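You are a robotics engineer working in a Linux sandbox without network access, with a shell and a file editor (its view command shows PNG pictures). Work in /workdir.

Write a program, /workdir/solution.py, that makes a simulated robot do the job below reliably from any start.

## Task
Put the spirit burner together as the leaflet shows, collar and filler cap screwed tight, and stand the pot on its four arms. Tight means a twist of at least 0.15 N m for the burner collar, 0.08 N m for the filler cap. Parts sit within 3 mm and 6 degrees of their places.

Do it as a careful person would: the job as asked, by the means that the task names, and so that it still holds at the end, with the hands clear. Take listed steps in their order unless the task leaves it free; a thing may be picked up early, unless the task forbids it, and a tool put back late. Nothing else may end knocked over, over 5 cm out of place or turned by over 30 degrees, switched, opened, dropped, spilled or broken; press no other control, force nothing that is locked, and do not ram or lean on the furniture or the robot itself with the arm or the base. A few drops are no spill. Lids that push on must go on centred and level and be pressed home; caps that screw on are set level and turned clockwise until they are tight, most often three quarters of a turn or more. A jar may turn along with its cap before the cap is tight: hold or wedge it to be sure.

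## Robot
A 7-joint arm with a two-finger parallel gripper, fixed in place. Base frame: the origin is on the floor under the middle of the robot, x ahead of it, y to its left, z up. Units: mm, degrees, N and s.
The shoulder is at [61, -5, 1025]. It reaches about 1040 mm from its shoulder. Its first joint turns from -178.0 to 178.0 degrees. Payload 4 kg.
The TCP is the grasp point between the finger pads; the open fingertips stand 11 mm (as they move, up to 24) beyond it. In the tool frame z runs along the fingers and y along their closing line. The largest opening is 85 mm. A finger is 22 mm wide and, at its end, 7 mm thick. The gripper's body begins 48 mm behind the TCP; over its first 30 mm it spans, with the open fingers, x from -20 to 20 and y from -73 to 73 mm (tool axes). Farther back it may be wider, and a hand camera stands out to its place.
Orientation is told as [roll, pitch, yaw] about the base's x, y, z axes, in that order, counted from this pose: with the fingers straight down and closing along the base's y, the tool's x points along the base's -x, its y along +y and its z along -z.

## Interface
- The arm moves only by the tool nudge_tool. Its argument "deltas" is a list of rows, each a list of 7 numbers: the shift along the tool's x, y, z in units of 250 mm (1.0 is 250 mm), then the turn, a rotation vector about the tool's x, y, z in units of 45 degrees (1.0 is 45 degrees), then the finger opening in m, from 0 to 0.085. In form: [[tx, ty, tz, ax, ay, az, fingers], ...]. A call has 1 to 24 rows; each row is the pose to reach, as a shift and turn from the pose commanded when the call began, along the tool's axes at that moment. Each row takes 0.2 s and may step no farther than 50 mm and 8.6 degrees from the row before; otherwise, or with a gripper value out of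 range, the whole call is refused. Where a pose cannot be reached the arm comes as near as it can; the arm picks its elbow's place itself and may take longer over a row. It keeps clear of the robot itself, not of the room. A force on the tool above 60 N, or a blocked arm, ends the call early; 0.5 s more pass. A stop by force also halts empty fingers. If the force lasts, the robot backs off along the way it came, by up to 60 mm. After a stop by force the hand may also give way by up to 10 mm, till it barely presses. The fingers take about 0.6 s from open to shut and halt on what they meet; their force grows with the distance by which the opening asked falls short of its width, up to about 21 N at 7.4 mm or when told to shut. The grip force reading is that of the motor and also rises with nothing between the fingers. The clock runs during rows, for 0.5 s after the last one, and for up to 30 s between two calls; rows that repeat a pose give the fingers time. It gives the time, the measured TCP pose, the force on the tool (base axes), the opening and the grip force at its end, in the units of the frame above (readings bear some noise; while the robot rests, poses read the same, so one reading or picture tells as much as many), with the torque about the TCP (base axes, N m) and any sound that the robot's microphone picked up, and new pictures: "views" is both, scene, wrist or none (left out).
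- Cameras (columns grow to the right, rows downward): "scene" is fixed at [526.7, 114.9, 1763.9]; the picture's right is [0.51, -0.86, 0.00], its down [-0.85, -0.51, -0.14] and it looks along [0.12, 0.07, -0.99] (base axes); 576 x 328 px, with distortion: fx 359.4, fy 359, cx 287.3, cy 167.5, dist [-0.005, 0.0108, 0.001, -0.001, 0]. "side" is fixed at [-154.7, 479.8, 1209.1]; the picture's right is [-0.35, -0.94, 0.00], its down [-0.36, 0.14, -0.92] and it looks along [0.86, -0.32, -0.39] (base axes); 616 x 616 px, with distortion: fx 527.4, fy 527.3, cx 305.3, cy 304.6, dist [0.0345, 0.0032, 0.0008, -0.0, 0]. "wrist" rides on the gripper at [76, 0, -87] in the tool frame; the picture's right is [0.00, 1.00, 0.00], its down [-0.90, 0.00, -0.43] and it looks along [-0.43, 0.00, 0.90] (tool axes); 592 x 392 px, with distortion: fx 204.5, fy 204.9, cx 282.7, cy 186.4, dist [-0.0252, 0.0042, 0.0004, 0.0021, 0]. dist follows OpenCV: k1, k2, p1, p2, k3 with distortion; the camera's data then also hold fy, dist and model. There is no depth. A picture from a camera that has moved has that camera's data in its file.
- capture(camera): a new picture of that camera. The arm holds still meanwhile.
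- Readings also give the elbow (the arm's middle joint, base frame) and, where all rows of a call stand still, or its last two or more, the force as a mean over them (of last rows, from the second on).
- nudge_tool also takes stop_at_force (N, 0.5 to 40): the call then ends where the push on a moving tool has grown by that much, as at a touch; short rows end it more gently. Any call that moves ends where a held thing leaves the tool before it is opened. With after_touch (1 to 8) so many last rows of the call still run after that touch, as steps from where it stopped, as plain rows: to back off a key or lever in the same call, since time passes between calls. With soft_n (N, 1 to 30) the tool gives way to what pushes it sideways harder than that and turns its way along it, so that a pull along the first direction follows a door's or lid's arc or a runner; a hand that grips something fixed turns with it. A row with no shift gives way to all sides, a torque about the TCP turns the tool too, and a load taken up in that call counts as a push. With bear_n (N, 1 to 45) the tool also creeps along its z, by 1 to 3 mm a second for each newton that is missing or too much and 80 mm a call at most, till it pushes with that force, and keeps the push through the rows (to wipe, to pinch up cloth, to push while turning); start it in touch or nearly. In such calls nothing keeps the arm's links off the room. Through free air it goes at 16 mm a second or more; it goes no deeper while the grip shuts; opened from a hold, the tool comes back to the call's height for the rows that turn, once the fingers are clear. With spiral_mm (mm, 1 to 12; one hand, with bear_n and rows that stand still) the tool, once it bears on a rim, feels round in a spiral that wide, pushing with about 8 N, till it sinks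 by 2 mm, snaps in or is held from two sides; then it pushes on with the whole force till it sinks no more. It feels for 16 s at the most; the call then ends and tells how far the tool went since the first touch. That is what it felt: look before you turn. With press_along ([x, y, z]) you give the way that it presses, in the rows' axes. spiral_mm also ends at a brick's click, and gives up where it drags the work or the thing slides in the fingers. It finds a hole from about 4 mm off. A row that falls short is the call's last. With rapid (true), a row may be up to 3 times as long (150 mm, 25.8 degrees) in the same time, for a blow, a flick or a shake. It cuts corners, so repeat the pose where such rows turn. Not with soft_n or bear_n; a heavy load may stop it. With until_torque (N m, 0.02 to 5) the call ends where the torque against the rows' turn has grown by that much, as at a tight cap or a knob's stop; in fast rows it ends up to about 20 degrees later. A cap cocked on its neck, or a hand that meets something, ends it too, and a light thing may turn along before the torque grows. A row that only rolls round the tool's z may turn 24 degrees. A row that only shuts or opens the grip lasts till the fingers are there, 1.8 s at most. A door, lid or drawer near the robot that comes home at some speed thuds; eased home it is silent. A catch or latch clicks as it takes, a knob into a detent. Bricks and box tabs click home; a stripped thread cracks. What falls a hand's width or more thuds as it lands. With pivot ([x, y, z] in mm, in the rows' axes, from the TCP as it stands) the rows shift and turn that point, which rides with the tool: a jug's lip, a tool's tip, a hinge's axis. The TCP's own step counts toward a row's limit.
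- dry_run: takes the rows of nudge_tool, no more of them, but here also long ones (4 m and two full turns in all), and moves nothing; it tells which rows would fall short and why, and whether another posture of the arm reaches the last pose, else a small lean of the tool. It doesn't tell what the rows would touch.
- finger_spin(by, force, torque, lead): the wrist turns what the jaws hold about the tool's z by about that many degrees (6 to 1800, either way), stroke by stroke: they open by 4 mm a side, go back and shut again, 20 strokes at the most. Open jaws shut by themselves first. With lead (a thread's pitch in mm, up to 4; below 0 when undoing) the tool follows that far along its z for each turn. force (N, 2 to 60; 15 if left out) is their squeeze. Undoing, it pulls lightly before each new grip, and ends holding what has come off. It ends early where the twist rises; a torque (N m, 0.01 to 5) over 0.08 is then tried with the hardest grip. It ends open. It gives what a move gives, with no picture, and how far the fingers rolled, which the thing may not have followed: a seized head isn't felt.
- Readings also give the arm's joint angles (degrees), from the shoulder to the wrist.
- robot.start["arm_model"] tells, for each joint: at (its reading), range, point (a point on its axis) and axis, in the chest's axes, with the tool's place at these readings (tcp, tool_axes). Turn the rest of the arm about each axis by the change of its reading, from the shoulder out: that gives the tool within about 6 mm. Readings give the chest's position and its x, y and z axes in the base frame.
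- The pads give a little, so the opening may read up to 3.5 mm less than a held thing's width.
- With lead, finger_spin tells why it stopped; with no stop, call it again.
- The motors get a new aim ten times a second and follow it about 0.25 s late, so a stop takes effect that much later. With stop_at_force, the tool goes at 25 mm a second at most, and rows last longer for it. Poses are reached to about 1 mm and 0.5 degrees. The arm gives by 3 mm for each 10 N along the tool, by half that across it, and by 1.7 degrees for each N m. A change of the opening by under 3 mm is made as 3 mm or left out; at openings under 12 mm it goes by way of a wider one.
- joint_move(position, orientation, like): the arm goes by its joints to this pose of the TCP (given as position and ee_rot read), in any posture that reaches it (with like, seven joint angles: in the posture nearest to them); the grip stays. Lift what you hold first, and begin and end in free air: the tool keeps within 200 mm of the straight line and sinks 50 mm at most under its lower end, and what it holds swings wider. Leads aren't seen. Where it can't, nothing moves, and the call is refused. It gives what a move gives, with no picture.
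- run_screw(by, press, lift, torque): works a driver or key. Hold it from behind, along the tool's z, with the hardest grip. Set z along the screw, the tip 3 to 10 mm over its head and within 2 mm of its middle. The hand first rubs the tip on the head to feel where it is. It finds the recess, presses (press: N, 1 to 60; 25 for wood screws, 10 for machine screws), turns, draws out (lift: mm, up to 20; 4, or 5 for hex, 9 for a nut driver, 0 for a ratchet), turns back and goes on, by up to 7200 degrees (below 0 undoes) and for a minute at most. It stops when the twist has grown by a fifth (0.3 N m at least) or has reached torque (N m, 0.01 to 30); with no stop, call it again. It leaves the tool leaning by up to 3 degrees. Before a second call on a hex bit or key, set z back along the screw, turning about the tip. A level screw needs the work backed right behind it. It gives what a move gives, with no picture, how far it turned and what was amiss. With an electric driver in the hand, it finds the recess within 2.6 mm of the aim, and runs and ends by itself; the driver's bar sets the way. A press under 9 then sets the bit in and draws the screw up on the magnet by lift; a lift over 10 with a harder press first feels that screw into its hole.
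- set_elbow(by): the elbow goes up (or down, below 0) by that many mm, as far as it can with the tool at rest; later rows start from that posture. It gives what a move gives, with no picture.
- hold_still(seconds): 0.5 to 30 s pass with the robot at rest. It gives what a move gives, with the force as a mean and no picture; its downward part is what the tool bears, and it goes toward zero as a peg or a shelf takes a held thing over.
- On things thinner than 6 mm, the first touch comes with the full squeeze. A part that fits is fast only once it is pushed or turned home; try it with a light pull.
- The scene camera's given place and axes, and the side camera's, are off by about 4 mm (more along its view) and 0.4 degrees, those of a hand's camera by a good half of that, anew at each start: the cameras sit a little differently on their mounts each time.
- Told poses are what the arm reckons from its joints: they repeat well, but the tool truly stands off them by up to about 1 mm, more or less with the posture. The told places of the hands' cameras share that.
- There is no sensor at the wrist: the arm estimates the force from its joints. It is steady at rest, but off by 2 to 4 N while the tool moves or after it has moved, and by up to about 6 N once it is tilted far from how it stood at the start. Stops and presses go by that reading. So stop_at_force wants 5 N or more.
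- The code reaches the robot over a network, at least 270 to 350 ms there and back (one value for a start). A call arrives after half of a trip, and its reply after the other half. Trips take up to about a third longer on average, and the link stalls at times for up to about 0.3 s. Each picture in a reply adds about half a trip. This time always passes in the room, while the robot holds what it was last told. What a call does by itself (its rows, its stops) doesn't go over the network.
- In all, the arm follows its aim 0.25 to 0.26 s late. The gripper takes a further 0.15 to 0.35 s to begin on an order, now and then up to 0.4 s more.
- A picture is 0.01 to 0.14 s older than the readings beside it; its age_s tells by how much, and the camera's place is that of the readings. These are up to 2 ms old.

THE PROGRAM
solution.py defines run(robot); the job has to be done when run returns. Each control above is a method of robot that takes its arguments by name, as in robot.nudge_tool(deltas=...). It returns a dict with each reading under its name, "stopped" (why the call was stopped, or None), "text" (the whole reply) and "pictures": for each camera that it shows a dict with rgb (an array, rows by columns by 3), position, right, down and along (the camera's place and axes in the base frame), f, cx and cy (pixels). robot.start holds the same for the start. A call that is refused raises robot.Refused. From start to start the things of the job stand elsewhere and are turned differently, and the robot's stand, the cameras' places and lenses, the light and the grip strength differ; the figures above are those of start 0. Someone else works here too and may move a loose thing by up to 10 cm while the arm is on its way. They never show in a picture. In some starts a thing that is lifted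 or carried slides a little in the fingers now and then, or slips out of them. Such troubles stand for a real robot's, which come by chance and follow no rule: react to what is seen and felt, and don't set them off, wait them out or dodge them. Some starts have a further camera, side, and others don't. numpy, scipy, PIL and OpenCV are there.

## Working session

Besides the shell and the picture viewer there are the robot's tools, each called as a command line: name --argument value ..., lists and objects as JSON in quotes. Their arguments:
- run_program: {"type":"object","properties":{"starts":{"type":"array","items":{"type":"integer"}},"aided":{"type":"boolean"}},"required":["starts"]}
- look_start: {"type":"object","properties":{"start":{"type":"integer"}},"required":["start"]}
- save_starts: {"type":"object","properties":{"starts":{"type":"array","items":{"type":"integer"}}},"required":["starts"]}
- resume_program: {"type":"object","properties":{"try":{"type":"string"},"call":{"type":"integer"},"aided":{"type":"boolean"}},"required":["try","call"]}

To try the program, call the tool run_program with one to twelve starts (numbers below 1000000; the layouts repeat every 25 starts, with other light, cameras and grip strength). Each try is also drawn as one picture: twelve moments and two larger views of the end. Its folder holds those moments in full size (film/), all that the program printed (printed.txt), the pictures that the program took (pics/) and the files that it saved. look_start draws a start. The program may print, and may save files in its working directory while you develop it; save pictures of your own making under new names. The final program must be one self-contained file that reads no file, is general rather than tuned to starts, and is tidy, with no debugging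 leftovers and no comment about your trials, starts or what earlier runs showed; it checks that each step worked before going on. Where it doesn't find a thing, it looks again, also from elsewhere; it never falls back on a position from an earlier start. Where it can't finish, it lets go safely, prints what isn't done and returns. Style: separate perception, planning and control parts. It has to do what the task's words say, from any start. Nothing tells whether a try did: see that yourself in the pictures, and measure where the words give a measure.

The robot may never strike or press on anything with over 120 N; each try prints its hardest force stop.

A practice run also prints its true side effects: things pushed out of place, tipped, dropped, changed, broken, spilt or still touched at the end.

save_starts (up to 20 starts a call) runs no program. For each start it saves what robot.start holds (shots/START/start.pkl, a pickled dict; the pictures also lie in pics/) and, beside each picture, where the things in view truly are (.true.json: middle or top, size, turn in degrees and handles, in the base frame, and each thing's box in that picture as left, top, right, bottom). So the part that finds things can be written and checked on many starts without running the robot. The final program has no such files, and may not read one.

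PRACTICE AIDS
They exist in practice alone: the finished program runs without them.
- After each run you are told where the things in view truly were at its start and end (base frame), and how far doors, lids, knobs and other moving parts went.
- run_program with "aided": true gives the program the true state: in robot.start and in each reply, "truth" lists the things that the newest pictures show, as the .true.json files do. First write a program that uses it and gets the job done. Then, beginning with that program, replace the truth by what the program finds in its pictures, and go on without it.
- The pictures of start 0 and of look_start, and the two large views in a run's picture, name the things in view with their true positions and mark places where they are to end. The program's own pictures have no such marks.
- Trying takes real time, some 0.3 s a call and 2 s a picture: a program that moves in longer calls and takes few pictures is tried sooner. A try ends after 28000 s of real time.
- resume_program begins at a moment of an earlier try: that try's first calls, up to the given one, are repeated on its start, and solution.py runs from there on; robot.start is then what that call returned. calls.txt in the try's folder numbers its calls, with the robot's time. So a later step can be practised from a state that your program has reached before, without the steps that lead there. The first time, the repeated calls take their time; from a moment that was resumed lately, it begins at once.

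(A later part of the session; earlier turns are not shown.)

```bash
cd /workdir && cp tmp/solution_027.py solution.py && cat src/1_geometry.py src/2_catalogue.py
```

```text
"""Puts the spirit burner together and stands the pot on it.

Parts: geometry, catalogue (what the things look like), perception, planning, control and the job.
Units are mm, degrees, N and N m; places are in the robot's base frame unless said otherwise.
"""
import collections
import contextlib
import functools
import itertools
from dataclasses import dataclass, field, replace

import cv2
import numpy as np
from scipy.spatial.transform import Rotation

# ======================================================================================
# Geometry
# ======================================================================================

X, Y, Z = np.eye(3)


def turn(vector):
    """The rotation matrix of a rotation vector."""
    return cv2.Rodrigues(np.radians(np.asarray(vector, float)))[0]


def turn_vector(matrix):
    return Rotation.from_matrix(matrix).as_rotvec(degrees=True)


def turn_between(a, b):
    """The rotation vector of the shortest turn from direction a to direction b."""
    axis = np.cross(a, b)
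    if norm(axis) < 1e-9:
        return np.zeros(3) if a @ b > 0 else 180 * unit(np.cross(a, X if abs(a[0]) < 0.9 else Y))
    return unit(axis) * angle_between(a, b)


def angle_between(a, b):
    return np.degrees(np.arctan2(norm(np.cross(a, b)), a @ b))


def norm(vectors):
    return np.linalg.norm(vectors, axis=-1)


def unit(vectors):
    return vectors / np.maximum(norm(vectors), 1e-12)[..., None]


def wrap(angle):
    return (angle + 180) % 360 - 180


def bearing(vector):
    return np.degrees(np.arctan2(vector[1], vector[0]))


def direction(angle):
    return np.array([np.cos(np.radians(angle)), np.sin(np.radians(angle)), 0])


def at_height(point, z):
    return np.array([point[0], point[1], z], float)


class Pose:
    """A rigid placement: position p and rotation matrix R."""

    def __init__(self, p=(0, 0, 0), R=np.eye(3)):
        self.p = np.array(p, float)
        self.R = R

    def __matmul__(self, other):
        return Pose(self.p + self.R @ other.p, self.R @ other.R)

    def inverse(self):
        return Pose(-self.p @ self.R, self.R.T)

    def shifted(self, shift):
        return Pose(self.p + shift, self.R)

    def turned(self, vector, centre):
        matrix = turn(vector)
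        return Pose(centre + matrix @ (self.p - centre), matrix @ self.R)

    def to_outer(self, points):
        return np.asarray(points) @ self.R.T + self.p

    def to_inner(self, points):
        return (np.asarray(points) - self.p) @ self.R

    @property
    def axis(self):
        return self.R[:, 2]

    @property
    def yaw(self):
        return bearing(self.R[:, 0])

    @property
    def tilt(self):
        return angle_between(self.axis, Z)


def upright(p, yaw=0):
    return Pose(p, turn(Z * yaw))


def along(start, end, spacing):
    """Evenly spread points between two ends."""
    count = int(np.clip(norm(end - start) / spacing, 2, 60))
    return start + (np.arange(count)[:, None] + 0.5) / count * (end - start)


class Lathe:
    """A turned solid. The (radius, height) profile runs up its outside and down its bore."""

    def __init__(self, profile, smooth=(), pose=Pose()):
        self.pose = pose
        profile = np.array(profile, float)
        walls = np.c_[profile[:-1], profile[1:]]
        level = walls[:, 1] == walls[:, 3]
        self.flats, self.walls = walls[level], walls[~level]
        self.outer_walls = self.walls[self.walls[:, 3] > self.walls[:, 1]]
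        points, tangents, corners = [], [], []
        for index, (r, z) in enumerate(profile):
            angles = np.linspace(0, 2 * np.pi, int(np.clip(3 * r, 24, 140)), endpoint=False)
            circle = np.c_[np.cos(angles), np.sin(angles), 0 * angles]
            corners.append(circle * r + Z * z)
            if r > 0 and index not in smooth:
                points.append(corners[-1])
                tangents.append(np.cross(Z, circle))
        self.rims = np.vstack(points), np.vstack(tangents)
        self.corners = np.vstack(corners)

    def edges(self, eye):
        """Points and tangents of the rims, and of the outline as seen from the eye."""
        points, tangents = [self.rims[0]], [self.rims[1]]
        for r0, z0, r1, z1 in self.outer_walls:
            cosine = (r0 + (r1 - r0) / (z1 - z0) * (eye[2] - z0)) / max(norm(eye[:2]), 1e-6)
            if z1 - z0 > 2.5 and abs(cosine) < 1:
                for side in (-1, 1):
                    out = direction(bearing(eye) + side * np.degrees(np.arccos(cosine)))
                    start, end = out * r0 + Z * z0, out * r1 + Z * z1
                    points.append(along(start, end, 1.5))
                    tangents.append(np.tile(unit(end - start), (len(points[-1]), 1)))
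        return np.vstack(points), np.vstack(tangents)

    def depth(self, eye, rays):
        """How far each ray runs before it meets the solid."""
        dx, dy, dz = rays.T[:, :, None]
        with np.errstate(all="ignore"):
            r0, z0, r1, _ = self.flats.T
            t = (z0 - eye[2]) / dz
            r = np.hypot(eye[0] + t * dx, eye[1] + t * dy)
            hits = [np.where(((r - r0) * (r - r1) <= 0) & (t > 0), t, np.inf)]
            r0, z0, r1, z1 = self.walls.T
            slope = (r1 - r0) / (z1 - z0)
            radius = r0 + slope * (eye[2] - z0)
            a = dx ** 2 + dy ** 2 - (slope * dz) ** 2
            b = eye[0] * dx + eye[1] * dy - radius * slope * dz
            root = np.sqrt(b * b - a * (eye[:2] @ eye[:2] - radius ** 2) - 1e-4)
            for t in ((-b - root) / a, (-b + root) / a):
                z = eye[2] + t * dz
                hits.append(np.where(((z - z0) * (z - z1) <= 0) & (t > 0), t, np.inf))
        return np.hstack(hits).min(1)

    def distance(self, points):
        """Signed distance to the solid, its bore counting as filled."""
        r, z = norm(points[:, :2])[:, None], points[:, 2:]
        r0, z0, r1, z1 = self.outer_walls.T
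        out = r - r0 - (r1 - r0) * np.clip((z - z0) / (z1 - z0), 0, 1)
        beyond = np.maximum(z0 - z, z - z1)
        return np.where((out > 0) & (beyond > 0), np.hypot(out, beyond), np.maximum(out, beyond)).min(1)


class Prism:
    """A convex (x, z) outline drawn out along y. One that is not solid is a mere drawing."""

    def __init__(self, outline, half_width, pose=Pose(), solid=True):
        self.pose, self.solid = pose, solid
        outline = cv2.convexHull(np.array(outline, np.float32))[:, 0].astype(float)
        ring = np.insert(outline, 1, 0, axis=1)
        sides = np.roll(ring, -1, 0) - ring
        normals = unit(np.cross(Y, sides))
        self.normals = np.vstack([normals, Y, -Y])
        self.offsets = np.r_[(normals * ring).sum(1), half_width, half_width]
        half = Y * half_width
        self.corners = np.vstack([ring - half, ring + half])
        self.lines = [line for a, b in zip(ring, ring + sides)
                      for line in ((a - half, b - half), (a + half, b + half), (a - half, a + half))]

    def rims(self):
        points = [along(start, end, 2) for start, end in self.lines]
        return np.vstack(points), np.vstack([np.tile(unit(p[1] - p[0]), (len(p), 1)) for p in points])

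    def edges(self, eye):
        return self.rims

    def depth(self, eye, rays):
        slopes = rays @ self.normals.T
        with np.errstate(all="ignore"):
            t = (self.offsets - 0.02 - self.normals @ eye) / slopes
        enter = np.where(slopes < 0, t, -np.inf).max(1)
        leave = np.where(slopes >= 0, t, np.inf).min(1)
        return np.where(self.solid & (enter < leave) & (enter > 0), enter, np.inf)

    def distance(self, points):
        return (points @ self.normals.T - self.offsets).max(1)


def block(x0, x1, half_width, z0, z1, pose=Pose(), solid=True):
    return Prism([(x0, z0), (x1, z0), (x1, z1), (x0, z1)], half_width, pose, solid)


class Shape:
    """Some solids that together make one thing."""

    def __init__(self, *solids):
        self.solids = solids
        self.corners = np.vstack([s.pose.to_outer(s.corners) for s in solids])
        self.middle = (self.corners.min(0) + self.corners.max(0)) / 2
        self.radius = norm(self.corners - self.middle).max()
        self.heart = (solids[0].corners.min(0) + solids[0].corners.max(0)) / 2

    def skin(self):
        """Points spread over the shape."""
        return np.vstack([self.edges(1000 * side)[0][::3] for side in (X, Y)])

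    def edges(self, eye):
        found = [(s.pose, *s.edges(s.pose.to_inner(eye))) for s in self.solids]
        return (np.vstack([pose.to_outer(points) for pose, points, _ in found]),
                np.vstack([tangents @ pose.R.T for pose, _, tangents in found]))

    def depth(self, eye, rays):
        return np.min([s.depth(s.pose.to_inner(eye), rays @ s.pose.R) for s in self.solids], axis=0)

    def distance(self, points):
        return np.min([s.distance(s.pose.to_inner(points)) for s in self.solids], axis=0)


@dataclass(eq=False)
class Body:
    """A shape at a pose."""
    shape: Shape
    pose: Pose

    @property
    def middle(self):
        return self.pose.to_outer(self.shape.middle)

    @property
    def corners(self):
        return self.pose.to_outer(self.shape.corners)

    def hides(self, eye, points):
        """Which of the points lie behind this body as seen from the eye."""
        eye, points = self.pose.to_inner(eye), self.pose.to_inner(points)
        lengths, rays = norm(points - eye), unit(points - eye)
        hidden = norm(np.cross(rays, self.shape.middle - eye)) < self.shape.radius
        if hidden.any():
            hidden[hidden] = self.shape.depth(eye, rays[hidden]) < lengths[hidden] - 0.4
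        return hidden

    def gap(self, points, limit):
        """The least distance from the points to this body, up to a limit."""
        near = points[norm(points - self.middle) < self.shape.radius + limit]
        return min(limit, self.shape.distance(self.pose.to_inner(near)).min()) if len(near) else limit


# ======================================================================================
# Catalogue: the things of the job and the robot's hand. Each thing's origin is at its foot.
# ======================================================================================

PEG = np.array([43.0, 0, 0])
FILLER = np.array([0, -43.0, 0])
SOCKET_BEARINGS = (45, 135, 225, 315)
SOCKET_RADIUS = 66.0
BOARD_HALF = np.array([270.0, 150.0])
BOARD_THICKNESS = 12.0
TANK_RADIUS = 81.2
TANK_TOP = 34.0
THREAD_LEAD = 1.5
THREAD_DEPTH = 4.4

TANK = Shape(
    Lathe([(82, 0), (TANK_RADIUS, 7.2), (55, 2), (55, 31), (54, 32), (25.4, 32.4), (23.4, 37), (10.4, 37),
           (9.7, 47.7), (7.4, 47.9), (7.4, 10), (0, 10)], smooth=(0, 3, 10)),
    Lathe([(5.8, 32), (5.2, 43), (3.4, 43.2), (0, 43.2)], pose=Pose(FILLER)),
    Lathe([(6.5, 32), (6.5, 41), (5.1, 46), (0, 46)], smooth=(1,), pose=Pose(PEG)),
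    *[block(56.6, 75.3, 5.3, 2, 36, upright((0, 0, 0), b)) for b in SOCKET_BEARINGS],
    *[block(58.5, 73.5, 3.5, 10, 36, upright((0, 0, 0), b), solid=False) for b in SOCKET_BEARINGS])
WICK = Shape(Lathe([(0, 0), (6, 0), (6, 42), (5.3, 42), (5.3, 49), (4.3, 50), (0, 50)], smooth=(4,)))
WICK_END = Shape(Lathe([(0, 42), (5.3, 42), (5.3, 50), (0, 50)]))
SEAL = Shape(Lathe([(6.5, 0), (10.5, 0), (10.5, 4), (6.5, 4), (6.5, 0)], smooth=(4,)))
COLLAR = Shape(Lathe([(11, 0), (16, 0), (16, 18), (6.4, 18), (6.4, 14), (11, 14), (11, 0)], smooth=(5, 6)))
CROWN = Shape(Lathe([(6.6, 0), (13.4, 0), (13.5, 13), (6.6, 9), (6.6, 0)], smooth=(4,)))
CAP = Shape(Lathe([(6.5, 0), (10.5, 0), (10.5, 19), (10, 19.6), (0, 19.6)], smooth=(2,)))
GUARD = Shape(Lathe([(0, 0), (29, 0), (29, 38), (25.8, 38), (25.8, 0.1), (0, 0.1)], smooth=(4,)))
SNUFFER = Shape(Lathe([(8.5, 0), (10.2, 0), (10.2, 18), (3.5, 27), (3.5, 30), (6.6, 30), (6.6, 38), (5.5, 40),
                       (0, 40)], smooth=(3, 4, 6)))
POT_ARM = Shape(block(-5.9, 5.9, 1.9, 0, 63.5),
                Prism([(-5.9, 63.5), (5.9, 63.5), (45.9, 68.7), (45.9, 75), (-5.9, 75)], 1.9))
POT = Shape(
    Lathe([(0, 0), (29.5, 0), (31, 4), (24.7, 47.5), (26.3, 64), (27.8, 66), (25.5, 66.2), (23.7, 47.5), (29, 2),
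           (0, 2)], smooth=(1, 3, 4, 7, 8)),
    Lathe([(2.9, 0), (2.9, 21), (5.8, 21), (5.8, 82), (0, 82)], smooth=(0,), pose=Pose((24, 0, 49.8), turn(Y * 70.8))))
POT_MOUTH = Shape(Lathe([(0, 66), (25.5, 66), (25.5, 66.3), (0, 66.3)]))
WICK_BLOCK = Shape(block(-18, 18, 18, 0, 20))
RACK = Shape(block(-72, 72, 22, 0, 25))
BOARD = Shape(block(-BOARD_HALF[0], BOARD_HALF[0], BOARD_HALF[1], -BOARD_THICKNESS, 0))


def likely(*margins):
    return np.clip(0.5 + np.min(margins, axis=0) / 0.15, 0, 1)


# How well a pixel fits a colour, from its redness r, yellowness y and brightness v: logarithms, 0 for the board.
COLOURS = {
    "red": lambda r, y, v: likely(r - 0.42, 0.25 * r + 0.1 - y),
    "copper": lambda r, y, v: likely(r - 0.35 * y - 0.2, y - 0.25 * r - 0.06),
    "brass": lambda r, y, v: likely(y - r - 0.28, r + 0.1),
    "wood": lambda r, y, v: likely(r - 0.1, 0.42 - r, y - 0.15, 0.28 + r - y),
    "grey": lambda r, y, v: likely(0.12 - abs(r), 0.15 - abs(y), v + 0.6, 0.35 - v),
    "dark": lambda r, y, v: likely(0.17 - abs(r), 0.22 - abs(y), (-0.36 - v) / 2),
    "white": lambda r, y, v: likely(0.2 - abs(r), 0.35 - abs(y), (v - 0.25) / 2),
    "steel": lambda r, y, v: likely(0.17 - abs(r), 0.25 - abs(y), (abs(v) - 0.25) / 2),
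}


def attitudes(*tilts, about=Y):
    """Rotations that tilt a thing and then turn it round the vertical, from pairs of a tilt and a count."""
    return [turn(Z * 360 * k / count) @ turn(about * tilt) for tilt, count in tilts for k in range(count)]


ANY_TILT = attitudes((0, 1), (30, 8), (60, 12), (92, 16), (120, 12), (150, 8), (180, 1))
ON_EDGE = [attitude @ turn(Y * pitch) for pitch in range(0, 360, 20)
           for attitude in attitudes((0, 18), (30, 15), (-30, 15), (60, 9), (-60, 9), about=X)]


@dataclass(eq=False)
class Hold:
    """A way to grip a part: the pads press on a line through a centre, from any of some closing directions."""
    closings: list
    line: np.ndarray
    centre: np.ndarray
    length: float
    width: float
    depth: float
    plate: bool = False


def by_side(low, high, tips, width, closings=range(0, 360, 15)):
    """A hold on the side between two heights, best with the fingertips at a third."""
    middle = (low + high) / 2
    return Hold([direction(c) for c in closings], Z, Z * middle, high - low, width, middle - tips)


def by_ends(height, diameter):
    return Hold([Z, -Z], -X, Z * height / 2, diameter, height, diameter / 4)


@dataclass(eq=False)
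class Thing:
    """A loose thing. A part has a seat in the tank's frame; on its way down it may catch at two heights, its rims.
    It topples from the tilt tipping; a part without one stands only in a holder."""
    name: str
    shape: Shape
    colour: str
    holds: tuple = ()
    seat: Pose = None
    rims: tuple = ()
    torque: float = 0
    keyed: bool = False
    reversible: bool = False
    tipping: float = 0
    blank: Shape = None
    attitudes: list = field(default_factory=lambda: ANY_TILT)


TUBE = Thing("wick tube", WICK, "steel", (by_side(22, 42, 35.5, 12), by_ends(50, 12)), Pose(Z * 14), (48, 48))
ARM_HOLDS = (
    by_side(51, 75, 53, 4, (90, 270)), Hold([X, -X], Z, Z * 48, 20, 12, 8, plate=True),
    by_side(28, 52, 30, 4, (90, 270)), Hold([X, -X], Z, Z * 28, 20, 12, 8, plate=True),
    Hold([Y, -Y], X, X * 30 + Z * 71, 24, 4, 10), Hold([Z, -Z], X, X * 30 + Z * 70, 20, 10, 8, plate=True),
    by_side(2, 26, 4, 4, (90, 270)), Hold([X, -X], Z, Z * 8, 16, 12, 8, plate=True),
    Hold([X, -X], Z, X * 20 + Z * 72, 6, 51.8, 10, plate=True), Hold([Z, -Z], X, Z * 37.5, 12, 75, 6, plate=True))
ARMS = [Thing(f"pot arm {number}", POT_ARM, "dark", ARM_HOLDS,
              upright(direction(socket) * SOCKET_RADIUS + Z * 14, socket + 180), (36, 36), keyed=True,
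              attitudes=attitudes((90, 24), (-90, 24), about=X))
        for number, socket in enumerate(SOCKET_BEARINGS, 1)]
PARTS = [
    TUBE,
    Thing("fibre seal", SEAL, "red", (by_side(0, 4, 0.8, 21),), Pose(Z * 48), (64, 56), reversible=True, tipping=79),
    Thing("burner collar", COLLAR, "brass", (by_side(0, 18, 7, 31.5), by_ends(18, 32)), Pose(Z * 38), (64, 48),
          torque=0.24, tipping=60),
    Thing("flame crown", CROWN, "dark", (by_side(0, 13, 3, 27), by_ends(13, 26)), Pose(Z * 56), (64, 64), tipping=60),
    Thing("filler cap", CAP, "red", (by_side(0, 19.6, 8, 21), by_ends(19.6, 21)), Pose(FILLER + Z * 32.6), (44, 43),
          torque=0.14, tipping=46),
    Thing("wind guard", GUARD, "steel", (by_side(10, 38, 24, 58), by_ends(38, 58)), Pose(Z * 32), (70, 37),
          reversible=True, tipping=55),
    Thing("copper snuffer", SNUFFER, "copper", (by_side(0, 18, 8, 21), by_ends(40, 12)), Pose(PEG + Z * 32), (47, 46),
          tipping=30),
    *ARMS,
    Thing("pot", POT, "copper", (by_side(34, 66, 34, 55), by_side(8, 32, 10, 61), by_side(62, 66, 56, 55)),
          Pose(Z * 88), (96, 96), keyed=True, tipping=40, blank=POT_MOUTH,
          attitudes=attitudes((0, 72)) + attitudes((95, 30), (-95, 30), about=X)),
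]
# Each holder with the parts that it may hold, and its slots.
HOLDERS = {
    Thing("arm rack", RACK, "wood", rims=(25, 25), keyed=True, attitudes=attitudes((0, 36))[:18]):
        (ARMS, [[upright((x, 0, 5), yaw) @ Pose(R=turn(Y * 2)) for yaw in (90, -90)] for x in (-57, -19, 19, 57)]),
    Thing("wick block", WICK_BLOCK, "wood", rims=(20, 20), keyed=True, attitudes=attitudes((0, 24))[:6]):
        ([TUBE], [[Pose(Z * 5)]]),
}

FULL_OPENING = 85.0
PAD_HALF_WIDTH = 11.0
PAD_LENGTH = 37.5
UPPER_ARM, FOREARM, WRIST_LENGTH = 420.8, 314.4, 309.5
SHOULDER = np.array([60.0, 0, 1025])
CAMERA_MOUNT = Pose((75.7, 0, -87), turn(Y * -25.53) @ turn(Z * 90))
FINGER_FRAMES = [upright((0, 0, 0), side) for side in (90, -90)]
HAND_BODY = (
    block(35, 80, 46, -172, -143), block(-55, -30, 17, -127, -88),
    Prism([(66, -88), (88, -78), (98, -103), (76, -115), (35, -128), (35, -118)], 14),
    Lathe([(0, -355), *[(46, z) for z in range(-355, -190, 20)], (42, -170), (38, -140), (38, -110), (0, -110)]))


def tip_reach(opening):
    """How far the fingertips stand beyond the TCP."""
    return np.interp(opening, (0, 12, 21, 32, 45, 60, 72, 85), (24, 24, 23.8, 23.1, 21.5, 18.6, 15.5, 11.1))


def pads(opening):
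    tip = tip_reach(opening)
    half = [(PAD_HALF_WIDTH, tip - PAD_LENGTH), (PAD_HALF_WIDTH, tip - 3.7), (PAD_HALF_WIDTH - 2.5, tip)]
    outline = [(side * x, z) for x, z in half for side in (1, -1)]
    return [Prism(outline, 3.35, Pose(Y * side * (opening / 2 + 3.45))) for side in (1, -1)]


@functools.cache
def fingers(opening):
    """The pads, the links that carry them and the palm."""
    tip, y = tip_reach(opening), opening / 2
    links = [([(y + 7, tip - 4), (y + 12, tip - 7), (y + 14, tip - 36), (y + 7, tip - 38)], 8),
             ([(y + 2, tip - 39), (y + 14, tip - 32), (y + 32, tip - 46), (69, -66), (69, -96), (y + 2, tip - 50)], 14),
             ([(y + 2, tip - 40), (y + 12, tip - 37), (y + 15, tip - 46), (19, -82), (6, -74)], 20)]
    return Shape(*pads(opening), *[Prism(*link, frame) for link in links for frame in FINGER_FRAMES],
                 block(-34, 34, 42, -105, -64))
```

```bash
cd /workdir && cat src/3_views.py
```

```text
# ======================================================================================
# Perception: pictures, and fitting shapes to their edges
# ======================================================================================

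BOARD_GREY = 128
FIXED = 1e-3
SLIDING = (20, 20, FIXED, FIXED, FIXED, FIXED)
STANDING = (20, 20, FIXED, FIXED, FIXED, 20)
LEVEL = (20, 20, 20, FIXED, FIXED, 20)
FREE = (20, 20, 20, 30, 30, 30)


class Mount:
    """Where the hand's camera sits on the tool, and the gains that make the board read a mid grey."""

    def __init__(self):
        self.pose = CAMERA_MOUNT
        self.gains = np.ones(3)


class View:
    """A picture with its camera: a fixed one, or the hand's if the tool's pose is given."""

    def __init__(self, picture, mount=None, tool=None, opening=None):
        self.rgb = np.asarray(picture["rgb"])[..., :3]
        self.focal = np.array([picture["f"], picture.get("fy", picture["f"])])
        self.centre = np.array([picture["cx"], picture["cy"]])
        self.distortion = np.array(picture.get("dist", np.zeros(5)), float)
        self.tool, self.opening, self.mount = tool, opening, mount or Mount()
        if tool is None:
            axes = np.transpose([picture["right"], picture["down"], picture["along"]])
            self.mount.pose = Pose(picture["position"], Rotation.from_matrix(axes).as_matrix())
        self.hand = [] if tool is None else [Body(fingers(round(opening)), tool)]

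    @property
    def camera(self):
        return self.mount.pose if self.tool is None else self.tool @ self.mount.pose

    def raw(self):
        return self.rgb.astype(np.float32)

    def colours(self, pixels):
        """The balanced colours at an array of pixels."""
        grid = pixels.reshape(len(pixels), -1, 2).astype(np.float32)
        found = cv2.remap(self.raw, grid, None, cv2.INTER_CUBIC, borderMode=cv2.BORDER_REPLICATE)
        return found.reshape(*pixels.shape[:-1], 3) * self.mount.gains

    def likeness(self, colour, pixels):
        """How well the picture fits a colour at an array of pixels."""
        logs = np.log((np.maximum(self.colours(pixels), 0) + 8) / (BOARD_GREY + 8))
        return COLOURS[colour](logs[..., 0] - logs[..., 1], logs[..., 1] - logs[..., 2], logs.max(-1))

    def uncovered(self, bodies, pixels):
        """1 at the pixels that are in the picture and show neither the hand nor one of the bodies, else 0."""
        mask = np.ones(self.rgb.shape[:2], np.uint8)
        for body in (*self.hand, *bodies):
            for solid in body.shape.solids:
                corners = self.project((body.pose @ solid.pose).to_outer(solid.corners))
                cv2.fillConvexPoly(mask, cv2.convexHull(corners.astype(np.int32)), 0)
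        return cv2.remap(cv2.erode(mask, None), pixels.astype(np.float32), None, cv2.INTER_NEAREST)

    def project(self, points):
        seen = self.camera.to_inner(points)
        x, y = np.clip(seen[..., :2] / np.maximum(seen[..., 2:], 1e-3), -3, 3).T
        k1, k2, p1, p2, k3 = self.distortion
        r = x * x + y * y
        radial = 1 + r * (k1 + r * (k2 + r * k3))
        bent = np.array([x * radial + 2 * p1 * x * y + p2 * (r + 2 * x * x),
                         y * radial + 2 * p2 * x * y + p1 * (r + 2 * y * y)])
        return bent.T * self.focal + self.centre

    def rays(self, pixels):
        flat = ((np.asarray(pixels, float) - self.centre) / self.focal).reshape(-1, 1, 2)
        straight = cv2.undistortPoints(flat, np.eye(3), self.distortion)[:, 0]
        return unit(np.c_[straight, np.ones(len(straight))]) @ self.camera.R.T

    def on_level(self, pixels, z):
        """Where the pixels' rays meet the level z."""
        eye, rays = self.camera.p, self.rays(pixels)
        return eye + rays * ((z - eye[2]) / np.minimum(rays[:, 2], -0.05))[:, None]

    def contains(self, pixels, margin=4):
        return ((pixels > margin) & (pixels < np.array(self.rgb.shape[1::-1]) - 1 - margin)).all(-1)


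@dataclass
class Edges:
    """A body's visible edges in a view: points in its own frame, their pixels and the ways across them."""
    points: np.ndarray
    pixels: np.ndarray
    normals: np.ndarray


def visible_edges(view, body, others=()):
    eye = view.camera.p
    points, tangents = body.shape.edges(body.pose.to_inner(eye))
    places = body.pose.to_outer(points)
    seen = view.contains(view.project(places))
    for blocker in (body, *view.hand, *others):
        seen[seen] = ~blocker.hides(eye, places[seen])
    pixels = view.project(places[seen])
    ways = unit(view.project(places[seen] + 0.1 * tangents[seen] @ body.pose.R.T) - pixels)
    return Edges(points[seen], pixels, np.c_[ways[:, 1], -ways[:, 0]])


def nearest_steps(view, edges, reach):
    """The offsets in pixels to the likeliest colour step across each edge point, and how clear that step is."""
    if not len(edges.pixels):
        return np.zeros(0), np.zeros(0)
    offsets = np.arange(-reach - 1.25, reach + 1.3, 0.5)
    across = edges.pixels[:, None] + offsets[:, None] * edges.normals[:, None]
    ways = edges.normals[:, None, ::-1] * (-1, 1)
    colours = sum(view.colours(across + k * ways) for k in (-1, 0, 1)) / 3
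    steps = norm(colours[:, 3:] + colours[:, 2:-1] - colours[:, 1:-2] - colours[:, :-3]) / 2
    offsets = (offsets[3:] + offsets[:-3])[1:-1] / 2
    before, here, after = steps[:, :-2], steps[:, 1:-1], steps[:, 2:]
    likelihood = ((here >= before) & (here > after)) * np.sqrt(here) * np.exp(-(offsets / reach) ** 2 / 0.72)
    best = np.arange(len(steps)), likelihood.argmax(1)
    fraction = (before - after)[best] / np.minimum((before - 2 * here + after)[best], -1e-6)
    clearness = (likelihood[best] > 0) * np.clip((here[best] - 4) / 16, 0, 1)
    return offsets[best[1]] + np.clip(fraction, -1, 1) / 4, clearness


def edge_equations(view, body, edges, targets):
    """The misses in pixels, and how they change with the body's pose and with the camera's mount."""
    places, camera = body.pose.to_outer(edges.points), view.camera
    seen = camera.to_inner(places)
    sideways = edges.normals * view.focal / seen[:, 2:]
    pull = np.c_[sideways, -(sideways * seen[:, :2]).sum(1) / seen[:, 2]] @ camera.R.T
    by_body = np.c_[pull, np.radians(np.cross(places - body.middle, pull))]
    tool = np.eye(3) if view.tool is None else view.tool.R
    by_mount = -np.c_[pull @ tool, np.radians(np.cross(places - camera.p, pull)) @ tool]
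    return ((view.project(places) - targets) * edges.normals).sum(1), by_body, by_mount


def fit(body, views, slack, reaches=(5, 4, 3, 2, 2), others=(), axes=np.eye(3), mount=None):
    """Moves a body till its edges lie on those in the views.

    slack tells how far it may well shift along and turn about the axes. With a mount, that is fitted too, and the
    finger pads, whose place on the tool is known, help with it.
    """
    frame = np.kron(np.eye(2), axes)
    stiffness = np.diag(np.r_[slack, [3 if mount else FIXED] * 3, [0.3 if mount else FIXED] * 3] ** -2.0)
    moved = np.zeros(12)
    sightings = [(view, body) for view in views]
    if mount:
        sightings += [(view, Body(Shape(*pads(view.opening)), view.tool)) for view in views[-2:]]
    for reach in reaches:
        matches = []
        for view, seen in sightings:
            edges = visible_edges(view, seen, others)
            offsets, weights = nearest_steps(view, edges, reach)
            matches.append((view, seen, edges, edges.pixels + offsets[:, None] * edges.normals, weights))
        for _ in range(3):
            matrix, vector = stiffness.copy(), -stiffness @ moved
            for view, seen, edges, targets, weights in matches:
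                misses, by_body, by_mount = edge_equations(view, seen, edges, targets)
                slopes = np.c_[by_body @ frame * (seen is body), by_mount]
                weighted = slopes.T * weights / (1 + (misses / max(0.4, reach / 4)) ** 2)
                matrix += weighted @ slopes
                vector -= weighted @ misses
            step = np.linalg.solve(matrix, vector)
            moved += step
            body.pose = body.pose.turned(axes @ step[3:6], body.middle).shifted(axes @ step[:3])
            if mount:
                mount.pose = mount.pose.turned(step[9:], mount.pose.p).shifted(step[6:9])
    return body


def edges_shown(body, views, others=()):
    """For each visible edge point of a body, how well the views show it, from 0 to 1."""
    steps = [nearest_steps(view, visible_edges(view, body, others), 2) for view in views]
    return np.concatenate([[], *[weights * np.exp(-(offsets / 1.2) ** 2) for offsets, weights in steps]])


def edge_support(body, views, others=()):
    """The share of a body's visible edges that the views show."""
    shown = edges_shown(body, views, others)
    return shown.sum() / max(len(shown), 30)


def colour_support(body, colour, views, others=()):
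    """How well the views show a colour on what is to be seen of a body."""
    shown = []
    for view in views:
        eye, radius = view.camera.p, body.shape.radius
        facing = Pose(body.middle, turn(turn_between(Z, body.middle - eye)))
        rays = unit(facing.to_outer(grid(radius, radius, radius / 20)).reshape(-1, 3) - eye)
        depths = body.shape.depth(body.pose.to_inner(eye), rays @ body.pose.R)
        points = eye + (rays * depths[:, None])[depths < np.inf]
        seen = view.contains(view.project(points))
        for blocker in (*view.hand, *others):
            seen &= ~blocker.hides(eye, points)
        if seen.any():
            shown.extend(view.likeness(colour, view.project(points[seen])))
    return np.sum(shown) / max(len(shown), 30)


def best_shown(bodies, views, others=()):
    return max(bodies, key=lambda body: edge_support(body, views, others))


def swung(body, angles):
    """The body turned about its own axis by each of the angles."""
    return [Body(body.shape, body.pose @ upright(0 * Z, angle)) for angle in angles]
```

```bash
cd /workdir && cat src/4_finding.py
```

```text
# ======================================================================================
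# Perception: finding things
# ======================================================================================


@dataclass
class Berth:
    """Where a part is let down on a host: its pose there, and the first and last heights at which it may catch."""
    host: Body
    seat: Pose
    entry: float
    rim: float


class Bench:
    """What is known of the workplace: the board, the tank, the loose things and the parts on the tank."""

    def __init__(self):
        self.board = self.tank = None
        self.loose = {}
        self.stowed = set()
        self.seated = {}

    def things(self):
        return {**self.loose, **{part: Body(part.shape, self.tank.pose @ pose) for part, pose in self.seated.items()}}

    def bodies(self, without=None):
        return [self.tank, *[body for thing, body in self.things().items() if thing is not without]]

    def alike(self, thing):
        """The other bodies that have this thing's colour."""
        colours = ("steel", "dark") if thing.colour == "steel" else (thing.colour,)
        found = [body for other, body in self.things().items() if other is not thing and other.colour in colours]
        return found + [self.tank] * (thing.colour in ("brass", "wood"))

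    def seat(self, part):
        return Berth(self.tank, part.seat, *part.rims)

    def holder(self, part):
        """The body of the holder that a part stands in, if it does."""
        for holder, (parts, _) in HOLDERS.items():
            if part in parts and part in self.stowed:
                return self.loose.get(holder)
        return None

    def free_slots(self, part):
        """The berths in the holder that takes this kind of part."""
        taken = [self.loose[other].pose.p for other in self.stowed if other is not part]
        return [Berth(self.loose[holder], pose, *holder.rims)
                for holder, (parts, slots) in HOLDERS.items() if part in parts and holder in self.loose
                for slot in slots for pose in slot
                if all(norm(self.loose[holder].pose.to_outer(pose.p) - place) > 15 for place in taken)]

    @property
    def level(self):
        return self.board.pose.p[2]

    def beyond(self, points):
        """How far the points lie outside the board's edge."""
        return (np.abs(self.board.pose.to_inner(points)[..., :2]) - BOARD_HALF).max(-1)

    def over_tank(self, point):
        return norm(self.tank.pose.to_inner(point)[:2]) < TANK_RADIUS

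    def ground(self, points, margin=0):
        return self.level - BOARD_THICKNESS * (self.beyond(points) > margin)

    def unrest(self, thing, body):
        """How far a body is from lying at rest: sunk into the ground, or hovering clear of everything."""
        points = body.pose.to_outer(body.shape.skin)
        sunk = (self.ground(points, -4) - points[:, 2]).max()
        gaps = [other.gap(points, 30) for other in self.bodies(thing)]
        return max(sunk, min((points[:, 2] - self.ground(points, 4)).min(), *gaps))


def grid(half_x, half_y, cell):
    """Points of the plane z = 0, in rows along x."""
    x, y = np.meshgrid(*[np.arange(-(half // cell), half // cell + 1) * cell for half in (half_x, half_y)])
    return np.dstack([x, y, 0 * x])


def overhead(views, colour, points, covers=()):
    """How well a grid of points fits a colour: the mean of the views, where near ones count most."""
    total, weight = 0, 1e-12
    for view in views:
        pixels = view.project(points)
        nearness = view.uncovered((), pixels) / norm(points - view.camera.p) ** 4
        total = total + nearness * view.likeness(colour, pixels) * view.uncovered(covers, pixels)
        weight = weight + nearness
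    return (total / weight).astype(np.float32)


def ring_round(centre):
    """Points on the board just outside the tank."""
    return centre + (TANK_RADIUS + 14) * np.array([[direction(angle) for angle in range(0, 360, 4)]])


def spot_tank(view):
    """The tank's rough place: a round brass patch on plain grey, as far off as its size tells."""
    pixels = np.dstack(np.meshgrid(*map(np.arange, view.rgb.shape[1::-1])))
    brass = (view.likeness("brass", pixels) > 0.5).astype(np.uint8)
    brass = cv2.morphologyEx(cv2.morphologyEx(brass, cv2.MORPH_CLOSE, None), cv2.MORPH_OPEN, None)
    eye, best, found = view.camera.p, 0.55, None
    for contour in cv2.findContours(brass, cv2.RETR_EXTERNAL, cv2.CHAIN_APPROX_NONE)[0]:
        if cv2.contourArea(contour) < 600 or not view.contains(contour, 1).all():
            continue
        outline = view.on_level(contour[:, 0], eye[2] - 100)[:, :2].astype(np.float32)
        centre, radius = cv2.minEnclosingCircle(outline)
        roundness = cv2.contourArea(cv2.convexHull(outline)) / (np.pi * radius ** 2)
        place = eye + (np.r_[centre, eye[2] - 100] - eye) * TANK_RADIUS / radius - Z * 6
        disc = place + grid(55, 55, 4)
        ring = np.log(view.colours(view.project(ring_round(place)))[0].clip(0) + 8)
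        cast = np.median(ring, axis=0)
        plain = np.mean(np.ptp(ring - cast, axis=1) < 0.15) * (np.ptp(cast) < 0.45)
        score = roundness ** 2 * np.sqrt(plain * view.likeness("brass", view.project(disc)).mean())
        if score > best:
            best, found = score, place
    return found


def balance(view, place):
    """Sets the camera's gains by the board round the tank."""
    board = np.median(view.colours(view.project(ring_round(place)))[0], axis=0)
    view.mount.gains = view.mount.gains * BOARD_GREY / board


def find_tank(place, views, mount=None):
    """The tank near a place: first its round body, then its sockets, then the peg and the filler neck."""
    tank = Body(Shape(TANK.solids[0]), Pose(place))
    fit(tank, views, LEVEL if mount else SLIDING, (14, 12, 10, 8, 6, 5, 4), mount=mount)
    for yaws in (range(0, 90, 3), range(0, 360, 90)):
        tank = best_shown(swung(Body(TANK, tank.pose), yaws), views)
        fit(tank, views, LEVEL if mount else STANDING, (8, 6, 5, 4, 3, 2, 2), mount=mount)
    return tank


def track_tank(pose, views, others):
    """The tank, which may have slid or turned somewhat from a pose."""
    centred = fit(Body(Shape(TANK.solids[0]), pose), views, SLIDING, (12, 9, 6, 4), others)
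    guesses = Body(TANK, pose), best_shown(swung(Body(TANK, centred.pose), range(-30, 31, 3)), views, others)
    return best_shown([fit(guess, views, STANDING, others=others) for guess in guesses], views, others)


def find_board(views, tank):
    """The grey rectangle that the tank stands on."""
    cell = 5
    points = tank.pose.p + grid(500, 500, cell)
    grey = overhead(views, "grey", points)
    window, best = grid(350, 350, cell), []
    for yaw in range(0, 180, 2):
        outside = (np.abs(upright(-Z, yaw).to_inner(window)[..., :2]) - BOARD_HALF).max(-1)
        kernel = np.select([outside < -25, outside < 0, outside < 25], [0.2, 1, -1]).astype(np.float32)
        scores = cv2.matchTemplate(grey - 0.5, kernel, cv2.TM_CCORR)
        _, score, _, (column, row) = cv2.minMaxLoc(scores)
        best.append((score, upright(points[row + len(window) // 2, column + len(window) // 2], yaw)))
    return fit(Body(BOARD, max(best, key=lambda entry: entry[0])[1]), views, STANDING, (8, 6, 4, 3), [tank])


def sieves(thing):
    """The ways in which a thing stands out: each a colour, a height, a size and the weight of its surround."""
    if thing is TUBE:
        # Of a standing tube it is the wick that shows, of a lying one its sheen.
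        return [("white", 48, 4, 1.5), ("white", 8, 4, 2)]
    height, size = min(thing.shape.middle[2], 20), 0.45 * min(thing.shape.radius, 65)
    return [(thing.colour, height, size, surround) for surround in (2, 1)]


def blobs(thing, views, bench, floor, sieve):
    """The places over a floor at which a patch stands out as the sieve tells; the clearest first."""
    colour, height, size, surround = sieve
    cell = norm(floor[0, 1, :2] - floor[0, 0, :2])
    likeness = overhead(views, colour, floor + Z * height, bench.alike(thing))
    if colour == "wood":
        likeness *= bench.beyond(floor) < -3
    narrow, wide = (cv2.GaussianBlur(likeness, (0, 0), spread / cell) for spread in (size, 3 * size))
    response = (narrow - surround * wide) * np.interp(bench.beyond(floor), (25, 90), (1, 0.3))
    peaks = (response == cv2.dilate(response, np.ones((9, 9)))) & (response > 0.01)
    return floor[peaks][np.argsort(-response[peaks])] + Z * min(height, 20)


def spots(thing, views, bench):
    """The places where a thing may be, on the ground or on the burner, the likeliest first."""
    ground = bench.board.pose.to_outer(grid(*(BOARD_HALF + 90), 2))
    ground[..., 2] = bench.ground(ground)
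    top = bench.tank.pose.to_outer(grid(120, 120, 2) + Z * TANK_TOP)
    ranked = [entry for sieve in sieves(thing) for entry in enumerate(blobs(thing, views, bench, ground, sieve)[:5])]
    for floor, sieve in itertools.product((top, top + Z * 20), reversed(sieves(thing))):
        raised = [place for place in blobs(thing, views, bench, floor, sieve) if bench.over_tank(place)]
        ranked += enumerate(raised[:1], 1)
    places = []
    for _, place in sorted(ranked, key=lambda entry: entry[0]):
        if all(norm(place - other) > 8 for other in places):
            places.append(place)
    return places[:10]


class Patch:
    """A square of one view round a place, for laying a thing's outline over its colour."""

    HALF = 20

    def __init__(self, view, thing, place, shifts, covers):
        self.eye, self.blank = view.camera.p, thing.blank
        cell = thing.shape.radius / (self.HALF - 5)
        frame = Pose(place, turn(turn_between(Z, place - self.eye)))
        margin = int(norm(shifts).max() / cell) + 1
        points = frame.to_outer(grid(self.HALF + margin, self.HALF + margin, 1) * cell)
        pixels = view.project(points)
        self.known = view.uncovered(covers, pixels).astype(np.float32)
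        self.likeness = (view.likeness(thing.colour, pixels) * self.known).astype(np.float32)
        self.rays = unit(points[margin:-margin, margin:-margin] - self.eye)
        self.offsets = ((shifts @ frame.R)[None, :, :2] / cell + margin).astype(np.float32)

    def overlap(self, body):
        """For each shift of the body, what its outline shares with the colour, and what the two cover together."""
        sight = body.pose.to_inner(self.eye), self.rays.reshape(-1, 3) @ body.pose.R
        inside = body.shape.depth(*sight) < (self.blank.depth(*sight) if self.blank else np.inf)
        inside = inside.reshape(self.rays.shape[:2]).astype(np.float32)
        border = cv2.dilate(inside, None, iterations=5) - inside
        shared = cv2.matchTemplate(self.likeness, inside, cv2.TM_CCORR)
        seen = cv2.matchTemplate(0.2 + 0.8 * self.known, inside, cv2.TM_CCORR)
        joint = seen + cv2.matchTemplate(self.likeness, border, cv2.TM_CCORR)
        return np.array([cv2.remap(table, self.offsets, None, cv2.INTER_LINEAR)[0] for table in (shared, joint)])


def sketches(thing, place, views, bench):
    """The thing in its attitudes, each shifted to where it best covers its colour, with that share; best first."""
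    step = 1.2 + thing.shape.radius / 15
    shifts = np.array(list(itertools.product(range(-6, 7), repeat=3))) * step
    patches = [Patch(view, thing, place, shifts, bench.alike(thing)) for view in views]
    ground = bench.ground(place + shifts, -8) - shifts[:, 2]

    def sketch(attitude):
        body = Body(thing.shape, Pose(place - attitude @ thing.shape.heart, attitude))
        shared, joint = sum(patch.overlap(body) for patch in patches)
        sunk = ground - body.corners[:, 2].min()
        shares = shared / joint - 0.03 * np.maximum(sunk - step, 0) - 0.002 * np.maximum(-sunk - BOARD_THICKNESS, 0)
        body.pose = body.pose.shifted(shifts[shares.argmax()])
        return shares.max(), body

    def ranked(entries):
        return sorted(entries, key=lambda entry: -entry[0])

    found = ranked(map(sketch, thing.attitudes))
    if thing in ARMS:
        found = ranked(found + list(map(sketch, ON_EDGE)))[:12]
        for angle in (12, -12, 6, -6):
            found = [ranked([entry, *[sketch(turn(axis * angle) @ entry[1].pose.R) for axis in (X, Y, Z)]])[0]
                     for entry in found]
    return ranked(found)


def traces(thing, place, views, bench):
    """The thing standing, leaning and lying in all directions, each shifted to where the views show most of its
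    edges; best first. This serves for bare steel, which mirrors what is round it."""
    def steps(view, body, shifts):
        edges = visible_edges(view, body)
        if not len(edges.pixels):
            return np.zeros((len(shifts), 1))
        pixels = edges.pixels[::4] + (view.project(body.middle + shifts) - view.project(body.middle))[:, None]
        across, lengthwise = (norm(view.colours(pixels + way) - view.colours(pixels - way))
                              for way in (1.3 * edges.normals[::4], edges.normals[::4, ::-1] * (-1.3, 1.3)))
        return np.clip((across - lengthwise) / 25, -0.3, 1) * view.uncovered(bench.bodies(thing), pixels)

    raised, found = place[2] > bench.level + TANK_TOP, []
    for attitude in attitudes((0, 1), *[(18, 6), (36, 10)] * int(raised)) + attitudes((90, 36))[:18]:
        body = Body(thing.shape, Pose(place - attitude @ thing.shape.heart, attitude))
        rises = range(-12, 13, 6) if raised else [bench.ground(place, 5) - body.corners[:, 2].min()]
        shifts = np.vstack([grid(36, 36, 2.4).reshape(-1, 3) + Z * rise for rise in rises])
        scores = np.hstack([steps(view, body, shifts) for view in views]).mean(1)
        found.append((scores.max(), Body(thing.shape, body.pose.shifted(shifts[scores.argmax()]))))
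    return [body for _, body in sorted(found, key=lambda entry: -entry[0])]


def wick_up(body, views):
    """The tube's body, turned end for end if the views show the wick at its other end."""
    poses = body.pose, body.pose.turned(body.pose.R[:, 0] * 180, body.middle)
    return Body(body.shape, max(poses, key=lambda pose: colour_support(Body(WICK_END, pose), "white", views)))


def recognise(thing, place, views, bench):
    """The thing near a place as it lies there, with how well its colour and its edges agree with the views."""
    others = [bench.board, *bench.bodies(thing)]
    ranked = sketches(thing, place, views, bench)
    finalists = ranked[:8] + [entry for entry in ranked[8:] if entry[1].pose.tilt % 180 < 1 and not thing.keyed]
    if thing.colour == "steel":
        finalists += [(0.9 * ranked[0][0], body) for body in traces(thing, place, views, bench)[:3]]
        # On the tank it mirrors the brass, so there a lack of its own colour says little.
        finalists = [(max(share, 0.3 * bench.over_tank(place)), body) for share, body in finalists]
    results = []
    for share, body in finalists:
        fit(body, views, LEVEL if thing in HOLDERS else FREE, (6, 4, 3, 2), others)
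        share -= 0.05 * max(0, bench.unrest(thing, body) - 4)
        results.append((share, body, edges_shown(body, views, others)))
    count = max(len(shown) for _, _, shown in results) + 1
    share, body, _ = max(results, key=lambda entry: entry[0] + 2 * (entry[2] - 0.45).sum() / count)
    if thing is TUBE:
        body = wick_up(body, views)
    settle(thing, body, views, bench)
    shown, unhidden = edges_shown(body, views, others), edges_shown(body, views)
    return body, share, shown.sum() / max(len(shown), len(unhidden) / 3, 30)


def settle(thing, body, views, bench):
    """Refines a body's pose. One that is nearly level and nearly on the ground is taken to stand there."""
    others = [bench.board, *bench.bodies(thing)]
    fit(body, views, FREE, (3, 2, 2), others)
    if thing.reversible and body.pose.tilt > 90:
        body.pose = body.pose.turned(body.pose.R[:, 0] * 180, body.middle)
    if not thing.keyed:
        body.pose = Pose(body.pose.p, turn(Z * bearing(body.pose.axis)) @ turn(Y * body.pose.tilt))
    normal = body.pose.R[:, 1] if thing in ARMS else body.pose.axis
    level = [axis for axis in (Z, -Z) if angle_between(normal, axis) < 10]
    if level:
        standing = Body(body.shape, body.pose.turned(turn_between(normal, level[0]), body.middle))
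        floating = standing.corners[:, 2].min() - bench.ground(body.middle)
        if abs(floating) < 4:
            body.pose = standing.pose.shifted(-Z * floating)
            fit(body, views, STANDING if thing.keyed else SLIDING, (3, 2, 2), others)


def still_shown(body, views):
    """How well the views show a body standing about where it stood."""
    return edge_support(fit(Body(body.shape, body.pose), views, STANDING), views)


def nearest_views(views, place, count=4):
    """The views that show a place from nearest."""
    seeing = [view for view in views if view.uncovered((), view.project(place + grid(20, 20, 20))).all()]
    return sorted(seeing, key=lambda view: norm(view.camera.p - place))[:count]


def search(thing, views, bench, rejected=()):
    """The body that is likeliest to be this thing anywhere on or by the board, or None."""
    best, found = 0.6, None
    for place in spots(thing, views, bench):
        near = nearest_views(views, place)
        if not near:
            continue
        body, share, support = recognise(thing, place, near, bench)
        doubts = sum(norm(body.middle - other) < 20 for other in rejected) + (len(near) == 1)
        score = share + support - max(0, bench.beyond(body.middle) - 30) / 200 - 0.2 * doubts
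        heart = body.pose.to_outer([thing.shape.heart])
        if score > best and not any(other.gap(heart, 0) < -2 for other in bench.bodies(thing)):
            best, found = score, body
        if best > 1.3:
            break
    return found


def clarity(thing, body):
    """How plainly a thing can be expected to show. Bare steel that leans or lies mirrors what is under it."""
    return 0.72 if thing.colour == "steel" and 10 < body.pose.tilt < 170 else 1


def is_there(thing, body, views, others):
    """Whether the views show a thing as this body, by its edges and its colour."""
    support = edge_support(body, views, others)
    return support > 0.42 and support + colour_support(body, thing.colour, views, others) > 0.72


def fit_stowed(part, pose, views, others):
    """A part that stands in a slot. A flat one counts as not leaning sideways: held so, it would jam."""
    slack = 3, 3, 0.3, FIXED if part.keyed else 1.5, 1.5, 1.5
    return fit(Body(part.shape, pose), views, slack, (4, 3, 2, 2), others, pose.R)


def occupant(part, holder, slot, views, bench):
    """The part as it stands in a holder's slot, or None if the slot is empty."""
    near = nearest_views(views, holder.pose.to_outer(slot[0].p), 5)
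    others = bench.bodies(part)
    body = best_shown([fit_stowed(part, holder.pose @ pose, near, others) for pose in slot], near, others)
    return body if near and is_there(part, body, near, others) else None


def take_stock(views, bench, rejected):
    """Finds the holders and all parts that are not yet on the tank."""
    bench.loose, bench.stowed = {}, set()
    for thing, (parts, slots) in HOLDERS.items():
        holder = search(thing, views, bench)
        if holder is None:
            continue
        bench.loose[thing] = holder
        wanted = [part for part in parts if part not in bench.seated]
        for slot in slots:
            body = occupant(wanted[0], holder, slot, views, bench) if wanted else None
            if body is not None:
                bench.stowed.add(wanted[0])
                bench.loose[wanted.pop(0)] = body
    for part in sorted(PARTS, key=lambda part: (part is TUBE or part in ARMS, -part.shape.radius)):
        if part not in bench.seated and part not in bench.loose:
            body = search(part, views, bench, rejected[part])
            if body is not None:
                bench.loose[part] = body


def slide(shape, held, view):
    """How far a gripped shape has slid down from its pose in the tool's frame: 0 unless the view clearly shows it."""
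    def shown(drop):
        return edge_support(Body(shape, (view.tool @ held).shifted(-Z * drop)), [view]) + 0.15 * (drop == 0)

    return max([0, *range(2, 13)], key=shown)


def off_seat(part, views, bench):
    """A part as it is seen about its seat: the body, its shift and its turn from there, and how well it shows."""
    others, seat = bench.bodies(part), Body(part.shape, bench.tank.pose @ part.seat)
    body = fit(Body(part.shape, seat.pose), views, (4, 4, 6, 3, 3, FIXED), others=others)
    if part.keyed:
        body = fit(best_shown(swung(body, range(-12, 13)), views, others), views, (4, 4, 6, 3, 3, 3), others=others)
    angle = norm(turn_vector(body.pose.R @ seat.pose.R.T))
    return body, body.middle - seat.middle, angle, edge_support(body, views, others)
```

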